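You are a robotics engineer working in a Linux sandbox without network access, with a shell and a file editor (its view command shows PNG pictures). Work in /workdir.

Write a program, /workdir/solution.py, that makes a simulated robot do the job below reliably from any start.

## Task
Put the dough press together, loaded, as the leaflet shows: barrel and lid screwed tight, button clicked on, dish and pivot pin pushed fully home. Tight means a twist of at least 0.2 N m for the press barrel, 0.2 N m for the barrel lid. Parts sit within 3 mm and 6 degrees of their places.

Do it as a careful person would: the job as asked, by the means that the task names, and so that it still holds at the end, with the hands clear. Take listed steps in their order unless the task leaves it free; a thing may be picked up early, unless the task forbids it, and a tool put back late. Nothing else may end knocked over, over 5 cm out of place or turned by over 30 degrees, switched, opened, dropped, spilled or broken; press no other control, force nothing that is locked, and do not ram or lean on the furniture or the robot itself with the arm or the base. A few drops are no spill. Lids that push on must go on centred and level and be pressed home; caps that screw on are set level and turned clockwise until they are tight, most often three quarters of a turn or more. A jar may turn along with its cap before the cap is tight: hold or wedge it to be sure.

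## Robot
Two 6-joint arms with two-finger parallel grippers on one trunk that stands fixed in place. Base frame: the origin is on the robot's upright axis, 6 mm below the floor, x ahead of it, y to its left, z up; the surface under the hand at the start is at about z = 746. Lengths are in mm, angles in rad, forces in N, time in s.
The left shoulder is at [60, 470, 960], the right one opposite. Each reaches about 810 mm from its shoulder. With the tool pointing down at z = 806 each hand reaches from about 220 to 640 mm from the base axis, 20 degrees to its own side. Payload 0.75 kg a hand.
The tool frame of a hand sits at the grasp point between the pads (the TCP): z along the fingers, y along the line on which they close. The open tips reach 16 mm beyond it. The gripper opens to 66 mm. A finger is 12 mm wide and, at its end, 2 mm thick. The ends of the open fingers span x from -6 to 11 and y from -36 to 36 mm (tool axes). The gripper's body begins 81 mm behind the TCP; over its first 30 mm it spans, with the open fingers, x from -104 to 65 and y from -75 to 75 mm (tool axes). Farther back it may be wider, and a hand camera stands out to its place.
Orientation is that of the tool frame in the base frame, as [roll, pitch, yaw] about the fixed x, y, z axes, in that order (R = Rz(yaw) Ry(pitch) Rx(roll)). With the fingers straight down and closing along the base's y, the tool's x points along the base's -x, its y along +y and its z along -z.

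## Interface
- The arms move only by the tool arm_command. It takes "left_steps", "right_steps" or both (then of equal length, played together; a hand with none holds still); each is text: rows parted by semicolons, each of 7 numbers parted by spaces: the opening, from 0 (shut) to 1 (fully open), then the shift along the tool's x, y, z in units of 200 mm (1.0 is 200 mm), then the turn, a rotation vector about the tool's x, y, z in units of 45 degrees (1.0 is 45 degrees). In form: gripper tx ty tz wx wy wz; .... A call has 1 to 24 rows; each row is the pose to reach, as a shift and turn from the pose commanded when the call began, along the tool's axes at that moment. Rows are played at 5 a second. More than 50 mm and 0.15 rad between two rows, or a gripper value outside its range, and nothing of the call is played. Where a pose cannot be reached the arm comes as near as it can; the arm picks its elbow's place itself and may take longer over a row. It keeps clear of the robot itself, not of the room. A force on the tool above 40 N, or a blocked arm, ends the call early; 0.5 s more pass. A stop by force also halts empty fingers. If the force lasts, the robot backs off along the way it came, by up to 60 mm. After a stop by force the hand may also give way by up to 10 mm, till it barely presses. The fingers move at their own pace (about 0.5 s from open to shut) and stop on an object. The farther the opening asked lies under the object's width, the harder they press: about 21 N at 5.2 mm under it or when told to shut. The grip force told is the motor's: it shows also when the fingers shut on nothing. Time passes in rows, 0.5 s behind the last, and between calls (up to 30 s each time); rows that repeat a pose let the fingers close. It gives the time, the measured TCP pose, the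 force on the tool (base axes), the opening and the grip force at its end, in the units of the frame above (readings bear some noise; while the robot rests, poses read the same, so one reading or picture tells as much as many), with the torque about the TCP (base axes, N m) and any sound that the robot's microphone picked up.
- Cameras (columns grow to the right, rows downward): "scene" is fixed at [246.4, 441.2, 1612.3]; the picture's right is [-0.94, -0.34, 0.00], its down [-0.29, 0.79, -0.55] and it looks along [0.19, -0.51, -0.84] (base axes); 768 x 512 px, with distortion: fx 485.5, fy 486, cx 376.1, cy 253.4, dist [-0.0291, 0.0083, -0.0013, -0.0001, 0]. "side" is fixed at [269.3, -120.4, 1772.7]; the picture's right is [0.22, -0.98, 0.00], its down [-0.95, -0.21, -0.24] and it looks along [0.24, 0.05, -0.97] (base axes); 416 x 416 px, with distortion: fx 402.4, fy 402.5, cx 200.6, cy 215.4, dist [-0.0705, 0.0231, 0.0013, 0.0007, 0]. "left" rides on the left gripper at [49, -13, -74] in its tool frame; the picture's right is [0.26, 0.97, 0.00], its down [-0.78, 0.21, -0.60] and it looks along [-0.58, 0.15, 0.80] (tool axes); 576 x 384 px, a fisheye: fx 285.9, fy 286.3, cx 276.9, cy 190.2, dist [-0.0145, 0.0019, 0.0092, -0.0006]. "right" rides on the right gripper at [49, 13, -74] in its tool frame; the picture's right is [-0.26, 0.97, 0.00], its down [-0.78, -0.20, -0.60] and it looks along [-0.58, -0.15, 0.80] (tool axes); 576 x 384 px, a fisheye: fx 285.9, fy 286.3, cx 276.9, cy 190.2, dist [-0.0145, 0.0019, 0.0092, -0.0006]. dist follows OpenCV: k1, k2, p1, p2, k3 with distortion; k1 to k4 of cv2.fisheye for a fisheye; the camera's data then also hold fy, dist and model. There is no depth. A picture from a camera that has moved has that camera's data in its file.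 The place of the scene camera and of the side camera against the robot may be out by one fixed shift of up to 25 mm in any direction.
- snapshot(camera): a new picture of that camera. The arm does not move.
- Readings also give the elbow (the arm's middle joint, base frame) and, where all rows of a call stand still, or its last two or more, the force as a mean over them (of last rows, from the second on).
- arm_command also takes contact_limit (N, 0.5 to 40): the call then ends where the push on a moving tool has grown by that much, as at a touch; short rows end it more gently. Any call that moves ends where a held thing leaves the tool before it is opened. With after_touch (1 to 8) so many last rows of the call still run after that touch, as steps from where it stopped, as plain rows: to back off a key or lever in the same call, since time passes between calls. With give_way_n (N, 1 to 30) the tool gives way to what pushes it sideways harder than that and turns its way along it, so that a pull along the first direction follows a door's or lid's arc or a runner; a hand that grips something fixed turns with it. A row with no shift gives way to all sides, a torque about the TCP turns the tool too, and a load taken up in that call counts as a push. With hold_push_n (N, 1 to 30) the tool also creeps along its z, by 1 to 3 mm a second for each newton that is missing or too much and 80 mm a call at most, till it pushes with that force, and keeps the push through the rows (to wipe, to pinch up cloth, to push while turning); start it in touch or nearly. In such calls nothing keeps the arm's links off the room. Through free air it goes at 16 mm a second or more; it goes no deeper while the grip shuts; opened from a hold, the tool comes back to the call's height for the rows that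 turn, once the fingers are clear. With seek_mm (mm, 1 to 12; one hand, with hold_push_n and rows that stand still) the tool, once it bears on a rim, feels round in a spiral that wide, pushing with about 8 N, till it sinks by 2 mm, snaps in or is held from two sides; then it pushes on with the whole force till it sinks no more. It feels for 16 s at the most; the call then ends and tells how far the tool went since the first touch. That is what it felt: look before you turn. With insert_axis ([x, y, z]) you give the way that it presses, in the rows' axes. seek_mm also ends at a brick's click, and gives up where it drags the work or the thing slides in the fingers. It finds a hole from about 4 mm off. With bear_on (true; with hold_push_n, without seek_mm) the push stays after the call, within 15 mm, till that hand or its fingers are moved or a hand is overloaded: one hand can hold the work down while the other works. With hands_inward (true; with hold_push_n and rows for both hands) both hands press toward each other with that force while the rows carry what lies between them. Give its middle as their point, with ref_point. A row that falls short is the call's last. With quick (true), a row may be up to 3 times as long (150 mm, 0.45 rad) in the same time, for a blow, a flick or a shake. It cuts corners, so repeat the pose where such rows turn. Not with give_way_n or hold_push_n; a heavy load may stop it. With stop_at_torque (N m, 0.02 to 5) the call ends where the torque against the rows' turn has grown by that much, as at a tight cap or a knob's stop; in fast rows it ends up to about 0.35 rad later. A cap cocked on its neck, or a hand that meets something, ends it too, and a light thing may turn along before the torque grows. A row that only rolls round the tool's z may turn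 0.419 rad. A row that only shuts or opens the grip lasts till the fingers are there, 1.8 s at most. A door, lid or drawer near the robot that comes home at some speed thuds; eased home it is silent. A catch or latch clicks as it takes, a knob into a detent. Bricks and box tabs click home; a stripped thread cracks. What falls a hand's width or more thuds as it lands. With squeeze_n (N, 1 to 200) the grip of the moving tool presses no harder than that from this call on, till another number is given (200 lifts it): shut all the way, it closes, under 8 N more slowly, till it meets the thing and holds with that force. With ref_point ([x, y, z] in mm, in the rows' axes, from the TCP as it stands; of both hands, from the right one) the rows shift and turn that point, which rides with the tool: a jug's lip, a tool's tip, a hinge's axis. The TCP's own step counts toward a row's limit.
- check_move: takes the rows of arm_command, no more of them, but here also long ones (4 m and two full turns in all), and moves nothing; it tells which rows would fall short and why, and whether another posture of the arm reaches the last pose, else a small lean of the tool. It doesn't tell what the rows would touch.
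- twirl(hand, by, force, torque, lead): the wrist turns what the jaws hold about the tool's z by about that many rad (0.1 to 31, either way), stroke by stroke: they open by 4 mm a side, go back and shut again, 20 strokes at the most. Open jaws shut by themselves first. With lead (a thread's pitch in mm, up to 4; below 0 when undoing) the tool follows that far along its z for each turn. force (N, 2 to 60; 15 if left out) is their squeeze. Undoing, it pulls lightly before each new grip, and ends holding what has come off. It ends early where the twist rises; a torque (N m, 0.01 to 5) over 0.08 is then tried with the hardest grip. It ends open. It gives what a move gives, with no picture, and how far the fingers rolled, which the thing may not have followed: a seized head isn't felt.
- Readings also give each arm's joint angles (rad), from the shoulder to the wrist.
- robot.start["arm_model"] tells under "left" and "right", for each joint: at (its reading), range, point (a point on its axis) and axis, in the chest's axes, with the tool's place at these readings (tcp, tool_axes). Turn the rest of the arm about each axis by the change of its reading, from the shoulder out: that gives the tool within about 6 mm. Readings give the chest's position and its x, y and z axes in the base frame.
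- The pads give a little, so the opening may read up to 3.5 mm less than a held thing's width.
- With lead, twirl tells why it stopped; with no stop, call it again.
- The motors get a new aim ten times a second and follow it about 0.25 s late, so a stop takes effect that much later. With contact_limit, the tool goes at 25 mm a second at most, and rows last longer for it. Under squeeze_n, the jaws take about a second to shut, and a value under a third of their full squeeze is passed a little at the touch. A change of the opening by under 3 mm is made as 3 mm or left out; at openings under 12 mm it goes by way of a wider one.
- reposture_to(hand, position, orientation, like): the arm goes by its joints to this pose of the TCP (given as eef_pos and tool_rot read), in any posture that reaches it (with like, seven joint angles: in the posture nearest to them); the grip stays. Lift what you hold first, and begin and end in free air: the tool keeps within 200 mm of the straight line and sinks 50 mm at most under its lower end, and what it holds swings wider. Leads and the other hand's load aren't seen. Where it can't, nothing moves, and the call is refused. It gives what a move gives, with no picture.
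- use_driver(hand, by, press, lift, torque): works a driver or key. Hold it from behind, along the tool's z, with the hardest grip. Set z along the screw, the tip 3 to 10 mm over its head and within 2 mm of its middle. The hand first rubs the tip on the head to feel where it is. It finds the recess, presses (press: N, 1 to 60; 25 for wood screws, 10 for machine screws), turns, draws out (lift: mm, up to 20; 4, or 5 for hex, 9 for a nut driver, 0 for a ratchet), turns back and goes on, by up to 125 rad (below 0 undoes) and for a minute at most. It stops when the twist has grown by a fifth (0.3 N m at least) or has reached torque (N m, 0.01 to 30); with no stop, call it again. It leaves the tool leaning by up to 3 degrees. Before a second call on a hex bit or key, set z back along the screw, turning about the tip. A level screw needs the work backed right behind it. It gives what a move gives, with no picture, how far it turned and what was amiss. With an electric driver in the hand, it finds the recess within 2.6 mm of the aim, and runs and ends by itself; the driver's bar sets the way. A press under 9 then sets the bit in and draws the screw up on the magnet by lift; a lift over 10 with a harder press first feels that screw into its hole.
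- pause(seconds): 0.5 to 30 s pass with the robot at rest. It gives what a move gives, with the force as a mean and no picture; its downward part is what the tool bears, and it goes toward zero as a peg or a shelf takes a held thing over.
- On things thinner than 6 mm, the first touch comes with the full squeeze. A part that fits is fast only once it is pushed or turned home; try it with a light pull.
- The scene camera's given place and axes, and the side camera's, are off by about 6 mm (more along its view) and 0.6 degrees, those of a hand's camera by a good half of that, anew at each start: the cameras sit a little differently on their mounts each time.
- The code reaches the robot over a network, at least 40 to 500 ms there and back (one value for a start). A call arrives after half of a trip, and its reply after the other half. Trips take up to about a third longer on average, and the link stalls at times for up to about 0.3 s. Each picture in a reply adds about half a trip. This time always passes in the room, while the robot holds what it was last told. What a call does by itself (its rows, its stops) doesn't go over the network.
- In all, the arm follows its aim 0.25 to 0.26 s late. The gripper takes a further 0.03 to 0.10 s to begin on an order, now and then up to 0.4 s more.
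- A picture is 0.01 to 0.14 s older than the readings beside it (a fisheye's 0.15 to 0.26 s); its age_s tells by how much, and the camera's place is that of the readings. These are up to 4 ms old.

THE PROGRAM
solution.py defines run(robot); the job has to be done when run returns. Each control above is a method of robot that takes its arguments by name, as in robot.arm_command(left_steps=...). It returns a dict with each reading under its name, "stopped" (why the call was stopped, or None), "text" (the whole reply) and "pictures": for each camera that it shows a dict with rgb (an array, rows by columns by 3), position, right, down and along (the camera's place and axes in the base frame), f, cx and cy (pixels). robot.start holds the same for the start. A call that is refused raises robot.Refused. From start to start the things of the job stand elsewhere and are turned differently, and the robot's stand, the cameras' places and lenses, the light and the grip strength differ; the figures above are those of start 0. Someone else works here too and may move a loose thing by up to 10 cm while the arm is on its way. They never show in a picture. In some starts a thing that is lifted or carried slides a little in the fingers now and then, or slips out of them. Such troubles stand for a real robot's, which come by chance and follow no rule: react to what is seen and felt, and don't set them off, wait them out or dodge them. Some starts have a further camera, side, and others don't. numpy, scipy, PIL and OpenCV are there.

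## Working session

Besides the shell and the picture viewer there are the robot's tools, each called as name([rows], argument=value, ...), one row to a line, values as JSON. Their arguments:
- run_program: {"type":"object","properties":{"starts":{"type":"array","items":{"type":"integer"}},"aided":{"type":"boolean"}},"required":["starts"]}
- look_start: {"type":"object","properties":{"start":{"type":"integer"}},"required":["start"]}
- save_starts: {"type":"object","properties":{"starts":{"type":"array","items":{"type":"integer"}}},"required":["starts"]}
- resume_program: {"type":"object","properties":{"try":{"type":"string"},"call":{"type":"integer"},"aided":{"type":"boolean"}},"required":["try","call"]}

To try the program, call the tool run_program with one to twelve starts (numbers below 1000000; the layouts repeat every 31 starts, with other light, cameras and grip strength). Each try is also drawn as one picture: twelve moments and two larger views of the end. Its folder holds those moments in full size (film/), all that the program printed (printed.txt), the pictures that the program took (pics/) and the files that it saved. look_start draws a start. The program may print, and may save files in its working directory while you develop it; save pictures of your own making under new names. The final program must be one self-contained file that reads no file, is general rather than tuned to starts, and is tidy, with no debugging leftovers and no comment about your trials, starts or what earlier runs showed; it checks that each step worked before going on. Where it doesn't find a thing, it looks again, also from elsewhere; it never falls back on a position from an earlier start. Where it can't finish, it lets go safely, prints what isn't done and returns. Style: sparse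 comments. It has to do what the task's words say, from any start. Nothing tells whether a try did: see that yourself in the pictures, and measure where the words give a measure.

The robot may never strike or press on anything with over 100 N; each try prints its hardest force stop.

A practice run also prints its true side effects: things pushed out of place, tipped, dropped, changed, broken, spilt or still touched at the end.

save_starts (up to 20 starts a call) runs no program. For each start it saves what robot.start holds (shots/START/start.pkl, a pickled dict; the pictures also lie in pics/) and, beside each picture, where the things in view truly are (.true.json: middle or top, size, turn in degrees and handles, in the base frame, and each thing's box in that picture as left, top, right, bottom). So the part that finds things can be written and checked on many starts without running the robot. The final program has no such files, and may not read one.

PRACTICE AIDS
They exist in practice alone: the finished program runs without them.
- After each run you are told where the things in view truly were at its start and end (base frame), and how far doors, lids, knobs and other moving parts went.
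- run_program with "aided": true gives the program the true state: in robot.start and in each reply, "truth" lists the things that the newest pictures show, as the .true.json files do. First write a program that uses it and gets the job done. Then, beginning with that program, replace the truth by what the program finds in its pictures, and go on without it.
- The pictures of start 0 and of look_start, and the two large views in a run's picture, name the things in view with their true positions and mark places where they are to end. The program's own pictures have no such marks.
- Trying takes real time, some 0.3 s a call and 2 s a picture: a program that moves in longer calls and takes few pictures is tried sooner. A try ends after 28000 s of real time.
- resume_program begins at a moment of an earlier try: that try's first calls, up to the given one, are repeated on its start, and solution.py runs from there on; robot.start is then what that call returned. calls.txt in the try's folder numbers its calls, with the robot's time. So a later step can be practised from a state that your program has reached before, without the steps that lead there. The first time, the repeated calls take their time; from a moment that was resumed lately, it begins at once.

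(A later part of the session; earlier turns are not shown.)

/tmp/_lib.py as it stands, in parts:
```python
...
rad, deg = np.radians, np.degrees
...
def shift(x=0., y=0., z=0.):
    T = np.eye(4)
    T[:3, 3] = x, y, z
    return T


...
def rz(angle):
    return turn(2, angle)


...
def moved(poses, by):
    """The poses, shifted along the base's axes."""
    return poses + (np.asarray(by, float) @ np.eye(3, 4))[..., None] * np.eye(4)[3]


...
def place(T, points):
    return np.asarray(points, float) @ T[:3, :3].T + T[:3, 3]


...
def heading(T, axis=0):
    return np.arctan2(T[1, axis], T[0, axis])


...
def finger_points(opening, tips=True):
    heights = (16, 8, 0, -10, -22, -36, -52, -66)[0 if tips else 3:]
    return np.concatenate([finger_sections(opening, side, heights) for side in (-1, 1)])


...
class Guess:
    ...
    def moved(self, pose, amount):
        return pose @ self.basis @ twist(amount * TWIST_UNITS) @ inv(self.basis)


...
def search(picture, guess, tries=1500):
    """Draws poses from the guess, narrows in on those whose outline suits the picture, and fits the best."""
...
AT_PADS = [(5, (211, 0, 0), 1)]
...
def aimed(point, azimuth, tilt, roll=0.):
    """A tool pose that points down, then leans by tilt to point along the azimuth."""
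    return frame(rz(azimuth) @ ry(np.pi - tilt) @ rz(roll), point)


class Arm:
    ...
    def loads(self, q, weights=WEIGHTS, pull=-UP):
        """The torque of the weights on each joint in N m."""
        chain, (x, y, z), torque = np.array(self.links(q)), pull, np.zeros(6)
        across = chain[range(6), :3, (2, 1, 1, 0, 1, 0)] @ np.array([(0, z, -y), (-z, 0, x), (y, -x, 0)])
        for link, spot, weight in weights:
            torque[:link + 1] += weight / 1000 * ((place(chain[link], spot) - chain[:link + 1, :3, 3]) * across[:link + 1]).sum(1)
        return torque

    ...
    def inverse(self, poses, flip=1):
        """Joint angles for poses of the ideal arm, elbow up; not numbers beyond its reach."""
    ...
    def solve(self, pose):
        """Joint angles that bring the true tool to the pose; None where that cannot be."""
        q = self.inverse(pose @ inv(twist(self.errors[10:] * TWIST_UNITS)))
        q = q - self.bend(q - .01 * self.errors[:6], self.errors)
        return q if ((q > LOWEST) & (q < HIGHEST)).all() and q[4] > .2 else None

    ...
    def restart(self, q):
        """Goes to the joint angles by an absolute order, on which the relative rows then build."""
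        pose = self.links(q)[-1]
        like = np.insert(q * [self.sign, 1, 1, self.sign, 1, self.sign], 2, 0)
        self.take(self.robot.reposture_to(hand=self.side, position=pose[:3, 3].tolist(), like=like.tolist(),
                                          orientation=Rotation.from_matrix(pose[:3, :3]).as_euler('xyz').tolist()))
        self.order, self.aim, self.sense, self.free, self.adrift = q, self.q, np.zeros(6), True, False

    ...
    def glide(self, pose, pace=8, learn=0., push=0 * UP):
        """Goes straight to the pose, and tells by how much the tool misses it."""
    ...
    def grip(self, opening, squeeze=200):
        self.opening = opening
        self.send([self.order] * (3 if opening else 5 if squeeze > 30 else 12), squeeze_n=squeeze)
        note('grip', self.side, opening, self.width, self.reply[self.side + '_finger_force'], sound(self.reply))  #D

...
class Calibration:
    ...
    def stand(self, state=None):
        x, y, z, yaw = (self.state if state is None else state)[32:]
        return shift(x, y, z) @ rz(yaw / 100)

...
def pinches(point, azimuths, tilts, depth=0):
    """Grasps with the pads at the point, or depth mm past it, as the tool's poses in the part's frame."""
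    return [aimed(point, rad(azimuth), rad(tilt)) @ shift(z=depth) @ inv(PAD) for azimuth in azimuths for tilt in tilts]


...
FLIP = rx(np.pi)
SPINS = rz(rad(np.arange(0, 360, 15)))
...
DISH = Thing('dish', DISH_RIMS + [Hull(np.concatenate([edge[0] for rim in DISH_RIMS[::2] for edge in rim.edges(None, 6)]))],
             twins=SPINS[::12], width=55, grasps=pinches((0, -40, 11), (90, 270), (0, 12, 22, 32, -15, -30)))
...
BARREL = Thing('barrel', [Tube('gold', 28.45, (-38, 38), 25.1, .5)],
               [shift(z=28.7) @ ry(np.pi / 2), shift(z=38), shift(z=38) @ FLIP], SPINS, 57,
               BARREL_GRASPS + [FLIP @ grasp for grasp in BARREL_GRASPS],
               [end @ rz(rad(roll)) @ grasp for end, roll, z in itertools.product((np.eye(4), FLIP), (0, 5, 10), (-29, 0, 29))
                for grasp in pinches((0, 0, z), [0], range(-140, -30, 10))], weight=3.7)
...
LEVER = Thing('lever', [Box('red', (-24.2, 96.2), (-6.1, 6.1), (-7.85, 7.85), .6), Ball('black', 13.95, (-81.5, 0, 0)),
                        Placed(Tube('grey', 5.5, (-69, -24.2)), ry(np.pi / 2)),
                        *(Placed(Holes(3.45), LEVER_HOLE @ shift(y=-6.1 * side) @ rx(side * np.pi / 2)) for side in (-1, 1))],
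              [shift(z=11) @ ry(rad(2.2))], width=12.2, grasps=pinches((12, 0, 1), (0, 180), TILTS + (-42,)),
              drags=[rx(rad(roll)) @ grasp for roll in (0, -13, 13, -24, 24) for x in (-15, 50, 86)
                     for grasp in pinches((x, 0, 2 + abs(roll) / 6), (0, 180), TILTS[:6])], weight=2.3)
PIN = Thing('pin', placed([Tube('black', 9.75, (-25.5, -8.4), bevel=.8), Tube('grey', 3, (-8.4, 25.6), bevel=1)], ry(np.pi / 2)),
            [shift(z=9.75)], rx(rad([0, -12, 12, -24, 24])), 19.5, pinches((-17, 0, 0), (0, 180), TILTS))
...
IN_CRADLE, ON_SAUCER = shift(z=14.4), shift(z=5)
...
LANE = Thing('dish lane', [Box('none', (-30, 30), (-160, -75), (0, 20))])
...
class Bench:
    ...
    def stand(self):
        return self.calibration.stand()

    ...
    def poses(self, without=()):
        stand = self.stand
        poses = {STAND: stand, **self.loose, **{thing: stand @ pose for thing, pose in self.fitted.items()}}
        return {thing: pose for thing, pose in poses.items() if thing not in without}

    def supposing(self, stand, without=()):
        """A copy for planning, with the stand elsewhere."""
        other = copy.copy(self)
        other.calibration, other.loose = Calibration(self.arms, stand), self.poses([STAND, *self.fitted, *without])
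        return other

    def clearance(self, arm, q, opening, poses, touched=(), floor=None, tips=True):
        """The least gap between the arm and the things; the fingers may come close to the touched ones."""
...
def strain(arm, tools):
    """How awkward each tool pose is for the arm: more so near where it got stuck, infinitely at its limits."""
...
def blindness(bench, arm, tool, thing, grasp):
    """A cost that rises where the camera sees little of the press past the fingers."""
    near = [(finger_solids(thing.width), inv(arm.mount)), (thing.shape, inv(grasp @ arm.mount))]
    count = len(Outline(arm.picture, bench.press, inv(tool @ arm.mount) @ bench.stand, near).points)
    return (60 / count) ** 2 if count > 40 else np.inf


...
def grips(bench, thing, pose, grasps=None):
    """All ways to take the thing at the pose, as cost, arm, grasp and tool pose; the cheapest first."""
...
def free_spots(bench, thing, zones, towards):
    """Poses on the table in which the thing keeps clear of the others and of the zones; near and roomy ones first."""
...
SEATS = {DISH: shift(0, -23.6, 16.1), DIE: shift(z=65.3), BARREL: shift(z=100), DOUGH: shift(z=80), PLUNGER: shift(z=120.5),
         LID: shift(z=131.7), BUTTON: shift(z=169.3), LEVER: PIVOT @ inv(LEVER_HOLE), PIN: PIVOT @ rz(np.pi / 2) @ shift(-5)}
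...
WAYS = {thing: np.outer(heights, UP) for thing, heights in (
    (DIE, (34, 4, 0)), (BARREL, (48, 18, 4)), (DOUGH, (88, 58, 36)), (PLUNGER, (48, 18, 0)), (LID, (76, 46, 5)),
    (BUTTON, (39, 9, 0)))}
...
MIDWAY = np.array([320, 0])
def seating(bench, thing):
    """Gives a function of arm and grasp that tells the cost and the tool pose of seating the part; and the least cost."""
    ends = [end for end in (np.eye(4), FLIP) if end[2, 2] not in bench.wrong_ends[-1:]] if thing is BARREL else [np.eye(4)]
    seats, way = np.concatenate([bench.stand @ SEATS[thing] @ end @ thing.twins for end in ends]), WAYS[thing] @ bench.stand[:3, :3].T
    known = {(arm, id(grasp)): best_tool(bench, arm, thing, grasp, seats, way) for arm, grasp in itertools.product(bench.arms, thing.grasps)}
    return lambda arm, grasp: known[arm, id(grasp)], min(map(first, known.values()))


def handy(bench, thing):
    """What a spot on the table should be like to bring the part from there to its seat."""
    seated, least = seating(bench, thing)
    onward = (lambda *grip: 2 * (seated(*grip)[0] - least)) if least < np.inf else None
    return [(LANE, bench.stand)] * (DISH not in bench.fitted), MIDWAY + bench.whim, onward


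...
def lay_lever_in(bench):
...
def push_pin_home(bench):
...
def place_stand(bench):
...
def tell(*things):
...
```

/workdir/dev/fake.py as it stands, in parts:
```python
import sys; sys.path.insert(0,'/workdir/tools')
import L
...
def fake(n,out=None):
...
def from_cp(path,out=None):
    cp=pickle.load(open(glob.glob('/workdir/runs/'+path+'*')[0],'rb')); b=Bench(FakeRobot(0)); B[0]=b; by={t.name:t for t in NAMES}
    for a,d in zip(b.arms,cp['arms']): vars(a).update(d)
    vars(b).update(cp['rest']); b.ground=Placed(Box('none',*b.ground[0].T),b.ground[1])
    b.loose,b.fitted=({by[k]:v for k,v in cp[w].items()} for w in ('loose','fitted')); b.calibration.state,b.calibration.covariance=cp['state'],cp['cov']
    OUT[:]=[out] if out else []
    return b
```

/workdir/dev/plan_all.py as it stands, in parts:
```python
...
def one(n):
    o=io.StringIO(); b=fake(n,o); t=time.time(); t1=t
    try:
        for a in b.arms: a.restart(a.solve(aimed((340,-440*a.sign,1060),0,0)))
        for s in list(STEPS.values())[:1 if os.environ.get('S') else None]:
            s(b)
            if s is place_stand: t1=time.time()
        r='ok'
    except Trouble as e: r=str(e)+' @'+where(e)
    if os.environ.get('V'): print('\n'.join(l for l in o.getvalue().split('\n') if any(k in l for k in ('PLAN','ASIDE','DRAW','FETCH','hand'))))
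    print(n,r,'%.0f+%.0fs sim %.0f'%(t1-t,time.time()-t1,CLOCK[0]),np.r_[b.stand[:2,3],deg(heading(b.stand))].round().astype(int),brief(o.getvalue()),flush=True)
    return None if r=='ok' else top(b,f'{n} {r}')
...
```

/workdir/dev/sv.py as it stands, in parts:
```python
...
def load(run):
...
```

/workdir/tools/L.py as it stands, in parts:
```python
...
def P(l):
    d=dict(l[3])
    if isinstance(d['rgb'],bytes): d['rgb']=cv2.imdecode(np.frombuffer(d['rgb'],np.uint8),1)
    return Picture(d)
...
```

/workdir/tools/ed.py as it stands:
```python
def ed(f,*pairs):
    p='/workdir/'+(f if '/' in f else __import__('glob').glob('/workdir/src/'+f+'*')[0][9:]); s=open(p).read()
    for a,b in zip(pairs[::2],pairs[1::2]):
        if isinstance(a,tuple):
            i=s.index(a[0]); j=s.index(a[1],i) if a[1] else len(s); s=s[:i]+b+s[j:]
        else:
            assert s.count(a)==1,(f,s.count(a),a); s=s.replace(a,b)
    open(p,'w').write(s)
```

View /workdir/v/m.png

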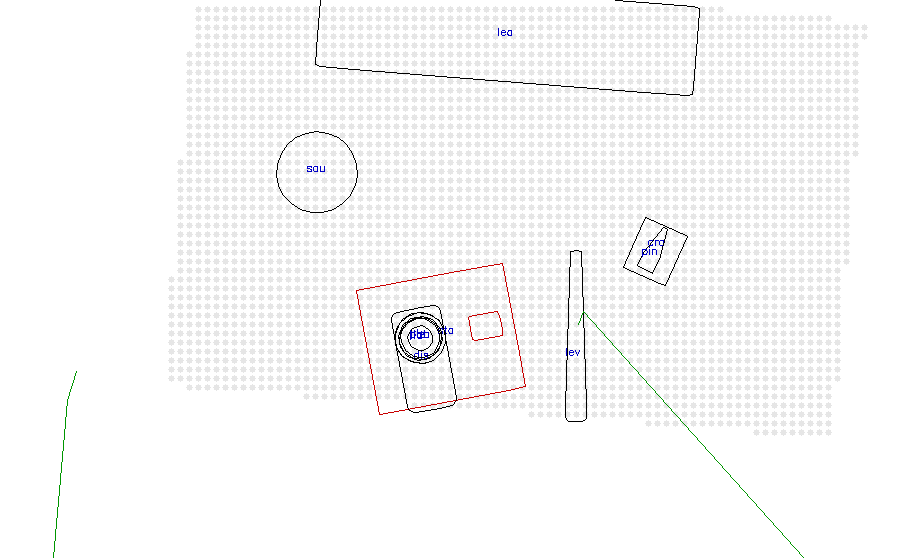

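```bash
cd /workdir && cat src/l_stand.py; cat > /tmp/a.py <<'E'
import sys; sys.path.insert(0,'/workdir/dev')
from fake import *
b=from_cp('055_start62/cp_510')
a=b.right; thing=LEVER
way=WAYS[thing]@b.stand[:3,:3].T
for i,g in enumerate(LEVER.grasps):
    tool=b.stand@SEATS[LEVER]@g; P=moved(tool,way)
    qs=[a.solve(t) for t in P]
    gap=[b.clearance(a,q,thing.opening,{**b.poses([thing]),thing:t@inv(g)},[thing,*b.fitted],tips=False) for q,t in zip(qs,P)]
    print(i,strain(a,P),np.array(gap),a.inverse(P[1])-.01*a.errors[:6],blindness(b,a,moved(tool,way[:2].mean(0)),thing,g),max([a.loads(q)[1]+2.3*a.loads(q,AT_PADS)[1] for q in qs if q is not None]+[0]))
sp=free_spots(b,LEVER,[],MIDWAY); print(len(sp))
for k,s in enumerate(sp):
    if abs(s[1,3])<170:
        G=grips(b,LEVER,s); 
        if len({g[1] for g in G})==2: print(k,s[:2,3],deg(heading(s)).round(),[(g[1].side[0],round(g[0],1),[i for i,x in enumerate(LEVER.grasps) if x is g[2]][0]) for g in G])
E
python3 /tmp/a.py 2>&1 | sed 's/np.float64//g' | cut -c1-200 | head -50
```

```text
# ---------------------------------------------------------------- bringing the stand within reach of both hands
# It is too heavy to lift: shut fingers tow it by its ring, or turn it by a push near a corner.

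WORK_PLACE, LEEWAY = np.array([390., 35., -66.]), np.array([35., 70., 36.])
BALANCE, FOOT_SPREAD = np.array([33., -3, 0]), 80.
FOOTPRINT = Box('none', (-60, 105), (-75, 65), (-999, 999))
CORNERS = np.array(list(itertools.product((-60, 105), (-75, 65), [0], [1])))
# Points on the base's sides, and the inward direction there.
PUSH_POINTS = [((x, y, 8), (0, -np.sign(y), 0)) for x in (-44, 89) for y in (-75, 65)]
PUSH_POINTS += [((x, y, 8), (-np.sign(x), 0, 0)) for x in (-60, 105) for y in (-59, 49)]


class Stroke:
    """The stand's poses during one push, with the fingertips' place at each."""

    def __init__(self, poses, tips):
        self.poses, self.tips = np.concatenate([poses[:1], poses]), tips
        self.checks, self.arm, self.attitude = np.linspace(0, len(poses), 5).astype(int), None, None

    def zones(self):
        return [(STAND, pose) for pose in self.poses[::-2]] + [(FINGERS, tool) for tool in moved(self.attitude, self.tips[::3])]

    def gaps(self, points):
        """How far each point lies from the stand before the stroke, and at the least from stand and fingers during it."""
        gaps = FOOTPRINT.gap((points - self.poses[self.checks, None, :3, 3]) @ self.poses[self.checks, :3, :3])
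        return gaps[0], np.minimum(gaps, norm(points[:, :2] - self.tips[self.checks, None, :2], axis=-1) - 16).min(0)

    def choose_hand(self, bench):
        """Chooses the arm and the tool's attitude that suit the stroke best, and gives their cost."""
        options, ends, ways = [], self.tips[[0, -1]], unit(self.tips[[1, -1]] - self.tips[[0, -2]])
        for arm in bench.arms:
            attitudes = rz(arm.bearing(ends[0])) @ PUSHING
            costs = strain(arm, moved(attitudes, np.r_[self.tips[::-4], ends[:1], ends + UP * HOVER][:, None])).max(0)
            costs += 12 * np.maximum(.2 - attitudes[:, :3, 2] @ ways.T, 0).max(1) ** 2 + 20 * np.maximum(.9 + attitudes[:, 2, 2], 0)
            options += [(cost, arm, attitude) for cost, attitude in zip(costs, attitudes) if cost < 9]
        for cost, self.arm, self.attitude in sorted(options, key=first):
            if self.misses(bench, bench.loose):
                return cost
        return np.inf

    def misses(self, bench, obstacles):
        return all(bench.clearance(self.arm, self.arm.solve(moved(self.attitude, self.tips[i])), 0,
                                   {**obstacles, STAND: self.poses[i], COLUMN: self.poses[i]}, [STAND]) > 11 for i in self.checks)


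PUSHING = np.array([aimed((0, 0, 0), *rad(angles)) @ shift(-3.6, 0, -16)
                    for angles in itertools.product(range(-88, 89, 22), (2, 14, 24, 34, 45), (0, -45, 45))])


def tow(stand, goal):
    step, lever = np.r_[goal - stand[:2, 3], 0], -stand[:3, :3] @ BALANCE
    shares, askew = np.linspace(0, 1, 2 + int(norm(step) / 8)), np.angle(complex(*step[:2]) / complex(*lever[:2]))
    fading = np.exp(-shares * norm(step) * norm(lever) / (FOOT_SPREAD ** 2 + lever @ lever))
    poses = moved(stand @ rz(askew - 2 * np.arctan(np.tan(askew / 2) * fading)), np.outer(shares, step))
    return Stroke(poses, np.r_[poses[:, :3, 3], poses[-1:, :3, 3] + 9 * unit(step)] + 49 * UP)


def shove(stand, point, inward, angle):
    leverage = np.cross(point - BALANCE, inward)[2]
    centre = shift(*BALANCE + np.cross(UP, inward) * FOOT_SPREAD ** 2 / leverage)
    poses = stand @ centre @ rz(np.sign(leverage) * np.linspace(0, angle, 2 + int(angle / .05))) @ inv(centre)
    return Stroke(poses, np.r_[[place(stand, point - 18 * inward)], poses[:, :3] @ np.r_[point - 4 * inward, 1]])


def strokes_from(stand):
    goals = [WORK_PLACE[:2] + offset for offset in itertools.product((-20, 0, 20, 50), (-50, -20, 10, 40, 70))]
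    goals += list(stand[:2, 3] + circle(8, 45)[:, :2])
    return ([tow(stand, goal) for goal in goals if norm(goal - stand[:2, 3]) > 15]
            + [shove(stand, *np.array(push, float), rad(angle)) for push in PUSH_POINTS for angle in (18, 35, 55)])


def misplacement(stand):
    x, y, yaw = np.r_[stand[:2, 3], deg(heading(stand))] - WORK_PLACE
    return abs(np.array([x, y, wrap(yaw, 360)])) / LEEWAY


def can_pass_on(bench, thing):
    """Whether there is a spot on the table where both arms can take the thing."""
    return any(len({grip[1] for grip in grips(bench, thing, spot)}) == 2 for spot in free_spots(bench, thing, [], MIDWAY)[:40])


def work_cost(bench, poses):
    """How awkward the assembly would be with the stand as it is supposed to be."""
    bench.fitted, cost = {}, screwing(bench, 165)[0]
    for thing, seat in SEATS.items():
        if thing in (DISH, DOUGH, LEVER, PIN) and cost < np.inf:
            seated, least = seating(bench, thing)
            nearer = min(bench.arms, key=lambda arm: norm(arm.shoulder - poses[thing][:3, 3]))
            workable = any(seated(nearer, grasp)[0] < 3 for grasp in thing.grasps) or can_pass_on(bench, thing)
            detour = least + (2.5 if workable else 20)
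            cost += min((price / 4 + min(seated(arm, grasp)[0], detour) for price, arm, grasp, _ in grips(bench, thing, poses[thing])),
                        default=np.inf if thing in HOLDERS else detour)
        bench.fitted[thing] = seat
    return cost


def plan_strokes(bench, fixed):
    """A best-first search for strokes that end with the stand well placed; each comes with the things in its way."""
    points = [place(pose, thing.points) for thing, pose in bench.loose.items()]
    things, firsts, points = list(bench.loose), np.cumsum([0] + [len(each) for each in points[:-1]]), np.concatenate(points)
    movable, queue, order, visited = [thing for thing in things if thing not in fixed], [], itertools.count(), set()

    def add(cost, plan, stage):
        off = misplacement(plan[-1][0].poses[-1] if plan else bench.stand)
        guess = min(off[:2] @ off[:2], 2.5 + .2 * norm(off[:2])) + min(off[2] ** 2, 2.6 * off[2])
        if cost < np.inf:
            heapq.heappush(queue, (cost + guess, next(order), cost, plan, stage))

    add(0, [], 'reached')
    while queue and len(visited) < 250:
        _, _, cost, plan, stage = heapq.heappop(queue)
        stand = plan[-1][0].poses[-1] if plan else bench.stand
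        supposed, cell = bench.supposing(stand, movable), tuple(np.r_[stand[:2, 3] / 18, heading(stand) / .2].round())
        if stage == 'done':
            note('PLAN', cost, len(visited), *[('tow' if s.tips[0][2] > bench.table + 30 else 'shove', *np.r_[s.poses[-1][:2, 3], deg(heading(s.poses[-1]))].round().astype(int).tolist(), *[t.name for t in near]) for s, near in plan])  #D
            return plan
        if stage == 'final':
            lane = min(footprint_gap(LANE, stand, place(bench.loose[thing], thing.points)).min() for thing in fixed)
            add(cost + (max(work_cost(supposed, bench.loose) - 3.5, 0) / 2 if lane > 8 else np.inf), plan, 'done')
        elif stage == 'proposed' and cell not in visited:
            add(cost + plan[-1][0].choose_hand(supposed) / 2, plan, 'reached')
        elif cell not in visited:
            visited.add(cell)
            if misplacement(stand).max() < 1.4:
                add(cost, plan, 'final')
            cleared = [thing for _, near in plan for thing in near]
            for stroke in strokes_from(stand):
                before, during = (np.minimum.reduceat(gaps, firsts) for gaps in stroke.gaps(points))
                near = {thing: gap for thing, was, gap in zip(things, before, during) if gap < min(20, was - 2)}
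                price = sum(.4 * (thing not in cleared) if thing in movable else (20 - gap) / 4 + 20 * (gap < 5) for thing, gap in near.items())
                overhang = bench.ground.gap(CORNERS @ stroke.poses[:, :3].transpose(0, 2, 1)).max(1)
                price += max(overhang.max() - max(overhang[0], 8), 0) / 4
                add(cost + 1.8 + price, plan + [(stroke, [thing for thing in near if thing in movable])], 'proposed')
    raise Blocked('no way to move the stand')


def make_stroke(bench, stroke):
    arm, attitude = stroke.arm, stroke.attitude
    note('hand', arm.side, attitude[:3, 2])  #D
    arm.opening = OPEN / 2
    bench.travel(arm, moved(attitude, stroke.tips[0] + UP * HOVER))
    tools, lead = moved(attitude, place(sight(bench, arm) @ inv(stroke.poses[0]), stroke.tips)), np.zeros(3)
    arm.opening = 0
    arm.glide(shift(z=25) @ tools[0], 5, .6)
    arm.glide(tools[0], 6)
    tell(STAND)  #D
    try:
        for part in np.array_split(tools[1:], 1 + len(tools) // 4):
            miss = arm.glide(moved(part[-1], lead), 6) + lead
            lead = np.clip(lead - .6 * miss, [-15, -15, -14], 15)
            note('pushed', miss, lead); tell(STAND)  #D
            if norm(miss) > 28:
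                break
    finally:
        done = norm(tools[:, :3, 3] - arm.tool()[:3, 3], axis=1).argmin()
        bench.calibration.disturb(15, .3, stroke.poses[done] @ inv(stroke.poses[0]))
        arm.relax()
        back = moved(arm.tool(), 4 * unit(stroke.tips[-2] - stroke.tips[-1]))
        arm.haven = shift(z=HOVER) @ back
        arm.glide(back)
        arm.glide(arm.haven, 12, .3)
    note('EXPECTED', stroke.poses[-1][:2, 3], deg(heading(stroke.poses[-1]))); tell(STAND)  #D
    if not measure_stand(bench, [arm, arm.partner], 1):
        raise Trouble('the stand is not where it was put')


def place_stand(bench):
    stuck, cramped = [], False
    for _ in range(20):
        fixed = [thing for thing in bench.loose if thing not in MOVABLE] + stuck
        plan = plan_strokes(bench, fixed)
        goal = plan[-1][0].poses[-1] if plan else bench.stand
        zones = [zone for stroke, _ in plan for zone in stroke.zones()] + [(LANE, goal)]
        if not plan:
            break
        stroke, near = plan[0]
        try:
            for thing, pose in bench.poses([STAND, *fixed]).items():
                if thing in near or not stroke.misses(bench, {thing: pose}):
                    set_aside(bench, thing, stroke.zones() if cramped else zones, pose[:2, 3])
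        except Blocked:
            if thing not in bench.loose:
                raise
            stuck, cramped = stuck + [thing] * cramped, True
            continue
        make_stroke(bench, stroke)
        stuck, cramped = [], False
    else:
        raise Trouble('the stand does not come to its place')
    for thing, pose in bench.poses([STAND, DISH, *fixed]).items():
        if footprint_gap(LANE, goal, place(pose, thing.points)).min() < 12:
            set_aside(bench, thing, zones, pose[:2, 3])
    for arm in bench.arms:
        measure_stand(bench, [arm], 3, 6)
0 [inf inf inf] [-inf -inf -inf] [0.98  nan  nan  nan  nan  nan] 0.025329102435111762 0
1 [inf inf inf] [-inf -inf -inf] [1.03  nan  nan  nan  nan  nan] 0.029898097318306775 0
2 [inf inf inf] [-inf -inf -inf] [1.06  nan  nan  nan  nan  nan] 0.050122521719759415 0
3 [inf inf inf] [-inf -inf -inf] [1.09  nan  nan  nan  nan  nan] 0.21301775147928997 0
4 [inf inf inf] [-inf -inf -inf] [1.11  nan  nan  nan  nan  nan] 0.2542193347927406 0
5 [inf inf inf] [-inf -inf -inf] [1.13  nan  nan  nan  nan  nan] 0.21301775147928997 0
6 [inf inf inf] [-inf -inf -inf] [0.92  nan  nan  nan  nan  nan] 0.051263794944820223 0
7 [ inf  inf 0.72] [ -inf 29.43 30.  ] [0.86 0.94 0.49 0.45 1.38 2.32] 0.4544880696881707 12.867308874407414
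8 [0.98 0.67 0.64] [19.43 10.88 20.42] [0.81 0.78 0.88 0.69 1.1  2.08] inf 12.604762183176632
9 [inf inf inf] [-inf -inf -inf] [0.99  nan  nan  nan  nan  nan] 0.32039871840512635 0
10 [inf inf inf] [-inf -inf -inf] [0.94  nan  nan  nan  nan  nan] 1.1479591836734693 0
11 [inf inf inf] [-inf -inf -inf] [0.9 nan nan nan nan nan] inf 0
12 [ inf  inf 0.69] [-inf  30.  30.] [ 0.86  0.94  0.5   0.47  1.36 -0.83] inf 12.997694014142182
13 [1.11 0.67 0.59] [20.13 13.81 14.99] [ 0.82  0.8   0.83  0.68  1.11 -1.03] inf 12.794357470152857
14 [0.86 0.83 0.84] [13.47 -0.27  6.86] [ 0.79  0.75  0.99  0.89  1.   -1.22] inf 12.503446256518881
15 [inf inf inf] [-inf -inf -inf] [1.04  nan  nan  nan  nan  nan] 0.07645097581176072 0
16 [inf inf inf] [-inf -inf -inf] [1.09  nan  nan  nan  nan  nan] 0.05450498872049539 0
17 [inf inf inf] [-inf -inf -inf] [1.12  nan  nan  nan  nan  nan] 0.060467616232195646 0
695
54 [ 370. -150.] 120.0 [('r', (0.1), 0), ('r', (0.1), 1), ('r', (0.1), 9), ('r', (0.1), 15), ('r', (0.1), 6), ('r', (0.2), 10), ('r', (0.2), 2), ('r', (0.3), 11), ('r', (0.3), 16), ('r', (0.4), 7), ('
264 [ 400. -165.] 120.0 [('r', (0.1), 0), ('r', (0.1), 9), ('r', (0.1), 1), ('r', (0.1), 15), ('r', (0.1), 6), ('r', (0.2), 10), ('r', (0.2), 2), ('r', (0.3), 11), ('r', (0.3), 16), ('r', (0.4), 3), (
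```

```bash
cd /workdir && python3 - <<'E'
import sys; sys.path.insert(0,'tools')
from ed import ed
ed('k_steps',('def handy(','def put_by'),'''def handy(bench, thing):
    """What a spot on the table should be like to bring the part from there to its seat, at once or after a new grip."""
    def onward(arm, grasp):
        return 2 * min(seated(arm, other)[0] + 5 * (other is not grasp) for other in thing.grasps) - 2 * least

    seated, least = seating(bench, thing)
    return [(LANE, bench.stand)] * (DISH not in bench.fitted), MIDWAY + bench.whim, onward if least < np.inf else None


''')
ed('j_hand','return (60 / count) ** 2 if count > 40 else np.inf','return (60 / count) ** 2 if count > 40 else 30 - count / 4')
E
cat > /tmp/a.py <<'E'
import sys; sys.path.insert(0,'/workdir/dev')
from fake import *
import io
o=io.StringIO(); b=from_cp('055_start62/cp_510',o); t=time.time()
try: lay_lever_in(b); push_pin_home(b)
except Trouble as e: print(e)
print('\n'.join(l for l in o.getvalue().split('\n') if 'ASIDE' in l or 'FETCH' in l),time.time()-t)
E
python3 /tmp/a.py
```

```text
0 ASIDE lever right -> [ 370.   -180.    755.71] cost 15.89 tried 29
0 ASIDE lever right -> [ 370.   -180.    755.71] cost 15.11 tried 28
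0 ASIDE lever right -> [ 370.   -180.    755.71] cost 15.11 tried 28
0 FETCH lever right tilt -42.00 cost 59.35 seat 29.26 0.12
0 FETCH pin right tilt -12.00 cost 0.62 seat 0.25 0.25 7.797897815704346
```

```bash
cd /workdir && python3 - <<'E'
import sys; sys.path.insert(0,'tools')
from ed import ed
ed('k_steps','''        return 2 * min(seated(arm, other)[0] + 5 * (other is not grasp) for other in thing.grasps) - 2 * least
''','''        extra = min(seated(arm, other)[0] + 5 * (other is not grasp) for other in thing.grasps) - least
        return 2 * extra if extra < 10 else np.inf
''')
E
python3 /tmp/a.py
python3 - <<'E'
import sys; sys.path.insert(0,'/workdir/tools')
from ed import ed
ed('dev/plan_all.py','''            if s is place_stand: t1=time.time()
''','''            if s is place_stand:
                t1=time.time()
                if n>92:
                    g=np.random.default_rng(n); b.calibration.state[32:]+=g.normal(size=4)*[7,7,0,5]
''')
E
cat src/f_calibration.py | head -30
```

```text
0 ASIDE lever right -> [ 370.   -150.    755.71] cost 12.53 tried 399
0 ASIDE lever left -> [430.   195.   755.71] cost 2.54 tried 44
0 FETCH lever left tilt -12.00 cost 0.38 seat 0.12 0.12
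0 FETCH pin right tilt -12.00 cost 0.62 seat 0.25 0.25 6.410077333450317
# ---------------------------------------------------------------- calibration

def find_mount(arm, picture):
    """Places the hand camera against the fingers, whose edges show in its picture."""
    guess = Guess(finger_edges(arm.width), inv(arm.mount), (3, 3, 3, 1, 1, 1))
    fit = Fit(picture, guess, stages=((45, 30), (30, 15), (22, 11), (12, 5)) + FINE)
    if fit.score > .6:
        arm.mount = inv(fit.pose)
    return fit.score > .6


class Calibration:
    """A Kalman filter over both arms' errors and the stand's x, y, z and heading."""

    def __init__(self, arms, stand):
        one_arm = np.r_[2, 2, 2, 5, 5, 5, .1, .2, 1.5, 1.5, 1.5, 1, 1.5, .4, .4, .4]
        self.arms, self.state = arms, np.r_[np.zeros(32), stand[:3, 3], 100 * heading(stand)]
        self.covariance = np.diag(np.r_[one_arm, one_arm, 25, 25, 15, 10] ** 2)

    def stand(self, state=None):
        x, y, z, yaw = (self.state if state is None else state)[32:]
        return shift(x, y, z) @ rz(yaw / 100)

    def disturb(self, spread, turn, motion=np.eye(4)):
        moved = motion @ self.stand()
        self.state[[32, 33, 35]] = moved[0, 3], moved[1, 3], 100 * heading(moved)
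        self.covariance[[32, 33, 35], [32, 33, 35]] += spread ** 2, spread ** 2, (100 * turn) ** 2

    def update(self, arm, fit):
        """Takes in the stand's pose as the arm's camera sees it now, unless that is far too unlikely."""
```

```bash
cd /workdir; python3 dev/plan_all.py $(seq 93 216) > /tmp/sweep.txt 2>&1; grep -vc " ok " /tmp/sweep.txt; grep -v " ok " /tmp/sweep.txt | cut -c1-330
```

```text
Still running in the background as job /tmp/bash_jobs.1000/4baafa9b57eb (pid 12309).
```

```bash
cd /workdir && cat > dev/sag.py <<'E'
import sys,pickle,glob,re,numpy as np
rows=[]
for d in sorted(sum((glob.glob('/workdir/runs/'+g) for g in sys.argv[1].split(',')),[])):
    t=open(d+'/out.txt').read().split('\n')
    T={round(float(l.split()[1]),1):int(l.split()[0]) for l in open(d+'/calls.txt') if l[:1].isdigit()}
    H={}
    for l in pickle.load(open(d+'/log.pkl','rb')):
        if l[0]=='move':
            tr={x['name']:x for x in l[5].get('truth',[])}
            if all(k in tr for k in ('plunger','thrust button','dough press stand')):
                p,b,s=tr['plunger'],tr['thrust button'],tr['dough press stand']
                H[T.get(round(l[5]['t'],1),-1)]=(np.mean([p['centre'][2],*p['foot_top_z']])-28.5+np.mean([b['centre'][2],*b['foot_top_z']])-57.5)/2-np.mean([s['centre'][2],*s['foot_top_z']])+102.9
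    c=lambda key,i=-1:int([l for l in t if key in l][i].split()[0])
    at=lambda k:H[max(x for x in H if x<=k)]
    try:
        g=max(int(l.split()[0]) for l in t if ' grip ' in l and int(l.split()[0])<c('SEEN lever'))
        r=[at(c('===== the lever')),*[at(g-k) for k in (6,5,4,3,2,1)],at(c('SEEN lever')),at(9999)]
    except (IndexError,ValueError): continue
    rows.append(r); print(d[-11:],np.round(r,1),[re.search(r'miss \[(.*?)\]',l)[1].split()[2] for l in t if ' glide ' in l and g-6<int(l.split()[0])<g])
print(np.mean(rows,0).round(2))
E
python3 dev/sag.py '054*,055*'; cat /tmp/sweep.txt | wc -l
```

```text
054_start42 [119.7 119.7 119.7 119.7 119.7 119.6 119.2 119.1 119.7] ['-0.02', '1.31', '2.04', '2.47']
054_start45 [118.9 118.9 118.9 118.9 118.9 118.9 118.9 118.7 117.7] ['1.07', '2.37', '3.77', '2.77']
054_start46 [118.9 118.9 118.9 118.9 118.7 117.9 117.7 117.7 118.6] ['1.34', '3.23', '0.41', '2.3']
054_start47 [119.1 119.1 119.1 119.1 119.1 118.9 118.9 118.4 117.9] ['1.34', '0.79', '2.59', '2.5']
054_start48 [119.6 119.6 119.6 119.6 119.6 119.6 119.6 119.6 119.1] ['1.92', '4.13', '6.12', '4.02']
054_start49 [119.1 119.1 119.1 119.4 118.7 118.1 118.1 118.2 118.1] ['1.04', '1.96', '0.16', '2.75']
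054_start50 [119.7 119.7 119.7 119.4 119.4 119.6 119.6 119.2 118.6] ['0.36', '1.8', '-0.', '2.85']
054_start51 [119.6 119.6 119.7 119.6 118.9 118.7 118.6 118.9 118.7] ['0.46', '0.76', '0.47', '2.23']
054_start52 [119.6 119.6 119.6 119.4 119.6 118.6 118.2 118.4 118.4] ['0.47', '0.34', '0.4', '2.48']
054_start54 [119.1 119.1 119.1 119.1 119.1 118.1 117.9 118.1 117.9] ['0.31', '1.32', '-0.06', '1.94']
054_start55 [119.6 119.6 119.6 119.6 119.6 119.6 119.6 118.9 118.1] ['4.07', '6.45', '6.23', '5.27']
054_start56 [119.6 119.6 119.6 119.6 119.6 119.6 119.6 119.1 118.2] ['0.39', '2.39', '3.52', '2.77']
055_start57 [119.7 119.7 119.7 119.4 119.6 118.7 118.6 118.7 118.6] ['0.02', '2.01', '-0.99', '1.23']
055_start58 [119.6 119.6 119.6 119.6 119.6 119.6 119.6 119.6 119.1] ['0.27', '1.68', '2.99', '4.76']
055_start59 [118.9 118.9 118.9 118.9 118.9 118.6 118.4 118.9 117.9] ['0.62', '0.57', '-0.63', '1.88']
055_start60 [118.9 118.9 118.9 118.9 119.1 118.9 118.9 118.1 117.6] ['2.02', '4.82', '6.14', '6.04']
055_start61 [119.1 119.1 119.1 119.1 118.9 118.1 117.7 117.9 117.9] ['0.58', '-0.15', '0.65', '2.57']
055_start63 [119.6 119.6 119.6 119.6 119.6 119.1 119.1 118.9 118.7] ['0.62', '2.61', '1.13', '2.43']
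055_start64 [119.6 119.6 119.6 119.6 119.6 118.6 118.2 118.6 118.9] ['1.71', '1.63', '0.52', '2.46']
055_start65 [119.6 119.6 119.6 119.6 119.6 118.7 118.6 118.6 119.4] ['2.35', '3.83', '1.58', '2.02']
055_start66 [119.1 119.1 119.1 119.1 119.1 119.1 119.1 118.9 117.9] ['3.41', '5.82', '7.52', '4.23']
055_start69 [118.9 118.9 118.9 119.1 118.4 117.6 117.6 117.9 117.6] ['0.21', '1.03', '2.41', '4.6']
055_start70 [119.1 119.1 119.1 119.1 119.1 119.1 118.7 118.2 118.6] ['0.78', '0.43', '-0.68', '0.42']
[119.31 119.31 119.32 119.3  119.22 118.82 118.7  118.63 118.39]
99
```

```bash
cd /workdir && cat /tmp/bash_jobs.1000/4baafa9b57eb/stdout; echo; grep -E "\([lr][-0-9]+ ([4-9]|[1-9][0-9])\.[0-9]\)" /tmp/sweep.txt | cut -c1-300; echo; grep -E "(~...) \1 \1" /tmp/sweep.txt | cut -c1-300
```

```text
4
114 the lever is out of reach @lay_lever_in>fetch_lever>fetch>draw_nearer 8+13s sim 609 [384  46 -43] T ~bar ~lid ~lev . dis(l-0 0.2) die(l15 0.3) bar(l-135 0.7) ~bar bar(l45 0.7) dou(l-0 0.0) plu(r-22 0.2) lid(r-32 0.4) but(r-22 0.2)
142 the barrel is out of reach @screw_barrel_on>fetch>draw_nearer 4+3s sim 160 [425  66 -43] S . dis(l-0 0.2) die(l15 0.3)
149 a pose is beyond the right arm @slide_dish_in>press_home>glide 7+1s sim 174 [402 104 -14] T ~die ~bar . dis(l15 0.5)
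173 the barrel is out of reach @screw_barrel_on>fetch>draw_nearer 4+3s sim 156 [432  83 -51] S . dis(l-0 0.1) die(l15 0.3)
```

View /workdir/v/m.png

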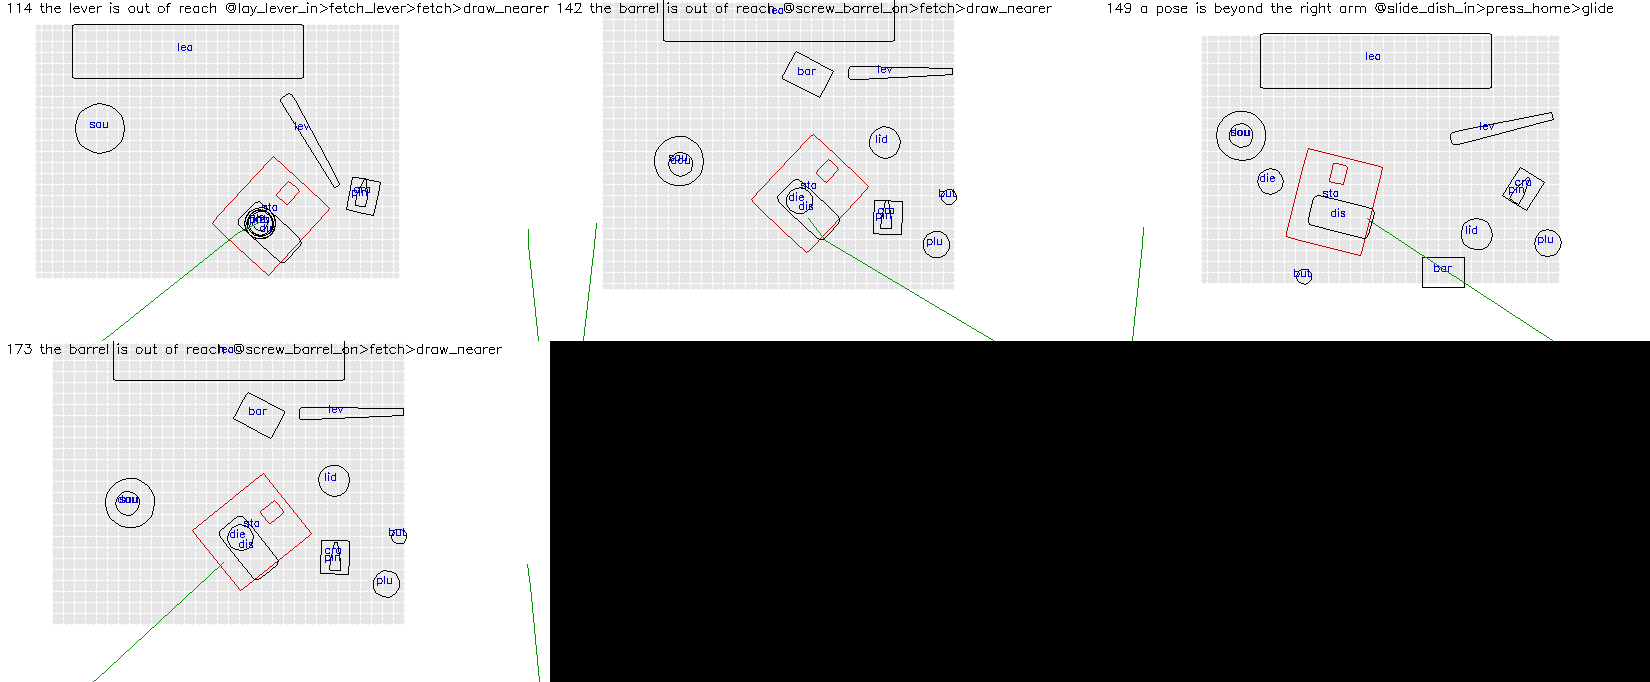

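```bash
cd /workdir && cat > /tmp/a.py <<'E'
import sys; sys.path.insert(0,'/workdir/dev')
from fake import *
import io
for n,T in ((114,LEVER),(142,BARREL),(173,BARREL)):
    b=fake(n)
    for a in b.arms: a.restart(a.solve(aimed((340,-440*a.sign,1060),0,0)))
    place_stand(b)
    def show(b,tag): print(n,tag,b.loose[T][:2,3],[(round(float(g[0]),1),g[1].side[0]) for g in grips(b,T,b.loose[T])][:4],'drags',[(round(float(g[0]),1),g[1].side[0]) for g in grips(b,T,b.loose[T],T.drags)][:8])
    show(b,'placed')
    g=np.random.default_rng(n); b.calibration.state[32:]+=g.normal(size=4)*[7,7,0,5]
    show(b,'jit'); show(b.supposing(shift(2000,0,b.table)),'nostand')
E
python3 /tmp/a.py
```

```text
114 placed [535. -45.] [] drags [(0.8, 'r'), (0.8, 'r'), (0.8, 'r'), (0.8, 'r'), (1.1, 'r'), (1.1, 'r'), (1.4, 'r'), (1.5, 'r')]
114 jit [535. -45.] [] drags [(0.5, 'r'), (0.5, 'r'), (0.6, 'r'), (0.7, 'r'), (1.0, 'r'), (1.1, 'r'), (1.1, 'r'), (1.2, 'r')]
114 nostand [535. -45.] [(0.2, 'r'), (0.5, 'r'), (0.9, 'r'), (1.2, 'r')] drags [(0.1, 'r'), (0.2, 'r'), (0.2, 'r'), (0.3, 'r'), (0.3, 'r'), (0.4, 'r'), (0.5, 'r'), (0.5, 'r')]
142 placed [654.28  51.32] [] drags []
142 jit [654.28  51.32] [] drags []
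142 nostand [654.28  51.32] [] drags []
173 placed [654.95  48.52] [] drags []
173 jit [654.95  48.52] [] drags []
173 nostand [654.95  48.52] [] drags []
```

```bash
cd /workdir && python3 - <<'E'
import sys; sys.path.insert(0,'tools')
from ed import ed
ed('k_steps','''        behind = -arm.glide(moved(start, way * depth), 2, push=way * push) @ way
        tell(*[arm.held] * bool(arm.held))  #D
        if behind > firmness:
            break
''','''        aim = moved(start, way * depth)
        if arm.solve(aim) is None or -arm.glide(aim, 2, push=way * push) @ way > firmness:
            break
''')
ed('j_hand','(abs(tools[..., 2, 1]) < .66)','(abs(tools[..., 2, 1]) < .8)',
'''    weight = thing.weight * all(''','''    costs[(tools[:, 2, :3] @ finger_points(thing.opening).T).min(1) + tools[:, 2, 3] < bench.table] = np.inf
    weight = thing.weight * all(''',
'''    """Chooses a grip and a free spot from which the thing can be taken up again; onward prices that next grip."""
    def cheapest(options, spot):''','''    """Chooses a grip and a free spot from which the thing can be taken up once the stand is placed; onward prices that next grip."""
    def cheapest(bench, options, spot):''',
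'''    for rank, spot in enumerate(free_spots(bench, thing, zones, towards)[:400]):
        later, _, _ = cheapest(retakes, spot)
        cost, take, goal = cheapest(takes''','''    future = bench.supposing(dict(zones).get(LANE, bench.stand))
    for spot in free_spots(bench, thing, zones, towards)[:400]:
        later, _, _ = cheapest(future, retakes, spot)
        cost, take, goal = cheapest(bench, takes''',", 'tried', rank)",")")
ed('g_parts','''               [end @ rz(rad(roll)) @ grasp for end, roll, z in itertools.product((np.eye(4), FLIP), (0, 5, 10), (-29, 0, 29))
                for grasp in pinches((0, 0, z), [0], range(-140, -30, 10))], weight=3.7)''','''               [end @ rz(rad(roll)) @ grasp for end, roll, z in itertools.product((np.eye(4), FLIP), (0, 5, 10), (-29, 0, 29))
                for grasp in pinches((0, 0, z), [0], range(-140, -30, 10), -3.5)], weight=3.7)''')
E
cat > /tmp/a.py <<'E'
import sys; sys.path.insert(0,'/workdir/dev')
from fake import *
for T in SEATS:
    pose=T.rests[0] if T is not PIN else IN_CRADLE
    if T is not BARREL: print(T.name,np.array([place(pose@g,finger_points(T.opening))[:,2].min() for g in T.grasps]).round(1))
print('pin on table',np.array([place(PIN.rests[0]@g,finger_points(PIN.opening))[:,2].min() for g in PIN.grasps]).round(1))
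print('lever drags',min(place(LEVER.rests[0]@g,finger_points(LEVER.opening))[:,2].min() for g in LEVER.drags))
Z=[(round(abs(deg(np.arcsin(t[2,1])))),round(place(t,finger_points(66))[:,2].min())) for s in SPINS for g in BARREL.grasps for t in [BARREL.rests[0]@s@g] if t[2,2]<-.4 and abs(t[2,1])<.8]
print(sorted(set(Z)))
for n in (142,173):
    b=fake(n); T=BARREL; s=b.supposing(shift(2000,0,b.table))
    for dx in (0,5,10,15,20,25): print(n,dx,[(round(float(g[0]),1),g[1].side[0],round(deg(np.arcsin(g[3][2,1])))) for g in grips(s,T,shift(dx)@b.loose[T],T.drags)][:5])
E
python3 /tmp/a.py
```

```text
dish [6.  5.1 4.6 4.3 5.  4.3 6.  5.1 4.6 4.3 5.  4.3]
die [7.  6.1 5.6 5.3 5.1 5.2 6.  5.3]
dough [28.  27.1 26.6 26.3 26.1 26.2 27.  26.3]
plunger [31.  30.1 29.6 29.3 29.1 29.2 30.  29.3]
lid [9.  8.1 7.6 7.3 7.1 7.2 8.  7.3]
button [5.  4.1 3.6 3.3 3.1 3.2 4.  3.3]
lever [6.4 5.8 5.2 4.9 4.7 4.7 5.4 4.8 4.7 6.4 5.5 5.1 4.8 4.7 4.8 5.6 4.9 4.7]
pin [9.4 8.5 8.  7.7 7.5 7.6 8.4 7.7 9.4 8.5 8.  7.7 7.5 7.6 8.4 7.7]
pin on table [4.8 3.9 3.4 3.  2.9 2.9 3.7 3.1 4.8 3.9 3.4 3.  2.9 2.9 3.7 3.1]
lever drags -0.24594034316828584
[(0, 11), (0, 12), (0, 13), (0, 15), (15, 3), (15, 5), (15, 6), (30, -4), (30, -3), (30, -2), (30, -1), (45, -11), (45, -9), (45, -8), (45, -7)]
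142 0 [(5.3, 'l', 45), (5.3, 'l', 45), (5.3, 'l', -45), (5.4, 'l', -40), (5.5, 'l', 40)]
142 5 [(5.6, 'l', -45), (5.6, 'l', 45), (5.6, 'l', 45), (5.7, 'l', -45), (5.9, 'l', 45)]
142 10 [(6.1, 'l', -45), (6.2, 'l', 45), (6.2, 'l', 45), (6.3, 'l', -45), (6.6, 'l', 45)]
142 15 []
142 20 []
142 25 []
173 0 [(5.3, 'l', -45), (5.4, 'l', 45), (5.4, 'l', 45), (5.4, 'l', -45), (5.6, 'l', 45)]
173 5 [(5.8, 'l', -45), (5.9, 'l', 45), (5.9, 'l', 45), (6.0, 'l', -45), (6.2, 'l', 45)]
173 10 [(6.5, 'l', -45), (6.6, 'l', 45), (6.7, 'l', 45), (7.4, 'l', -50)]
173 15 []
173 20 []
173 25 []
```

```bash
cd /workdir && python3 dev/plan_all.py $(seq 93 216) > /tmp/sweep2.txt 2>&1; grep -vc " ok " /tmp/sweep2.txt; grep -v " ok " /tmp/sweep2.txt | cut -c1-330; for f in /tmp/sweep.txt /tmp/sweep2.txt; do grep -o "[<~]..." $f | sort | uniq -c | tr '\n' ' '; echo; done
```

```text
Still running in the background as job /tmp/bash_jobs.1000/e46d7fed9f7f (pid 12824).
```

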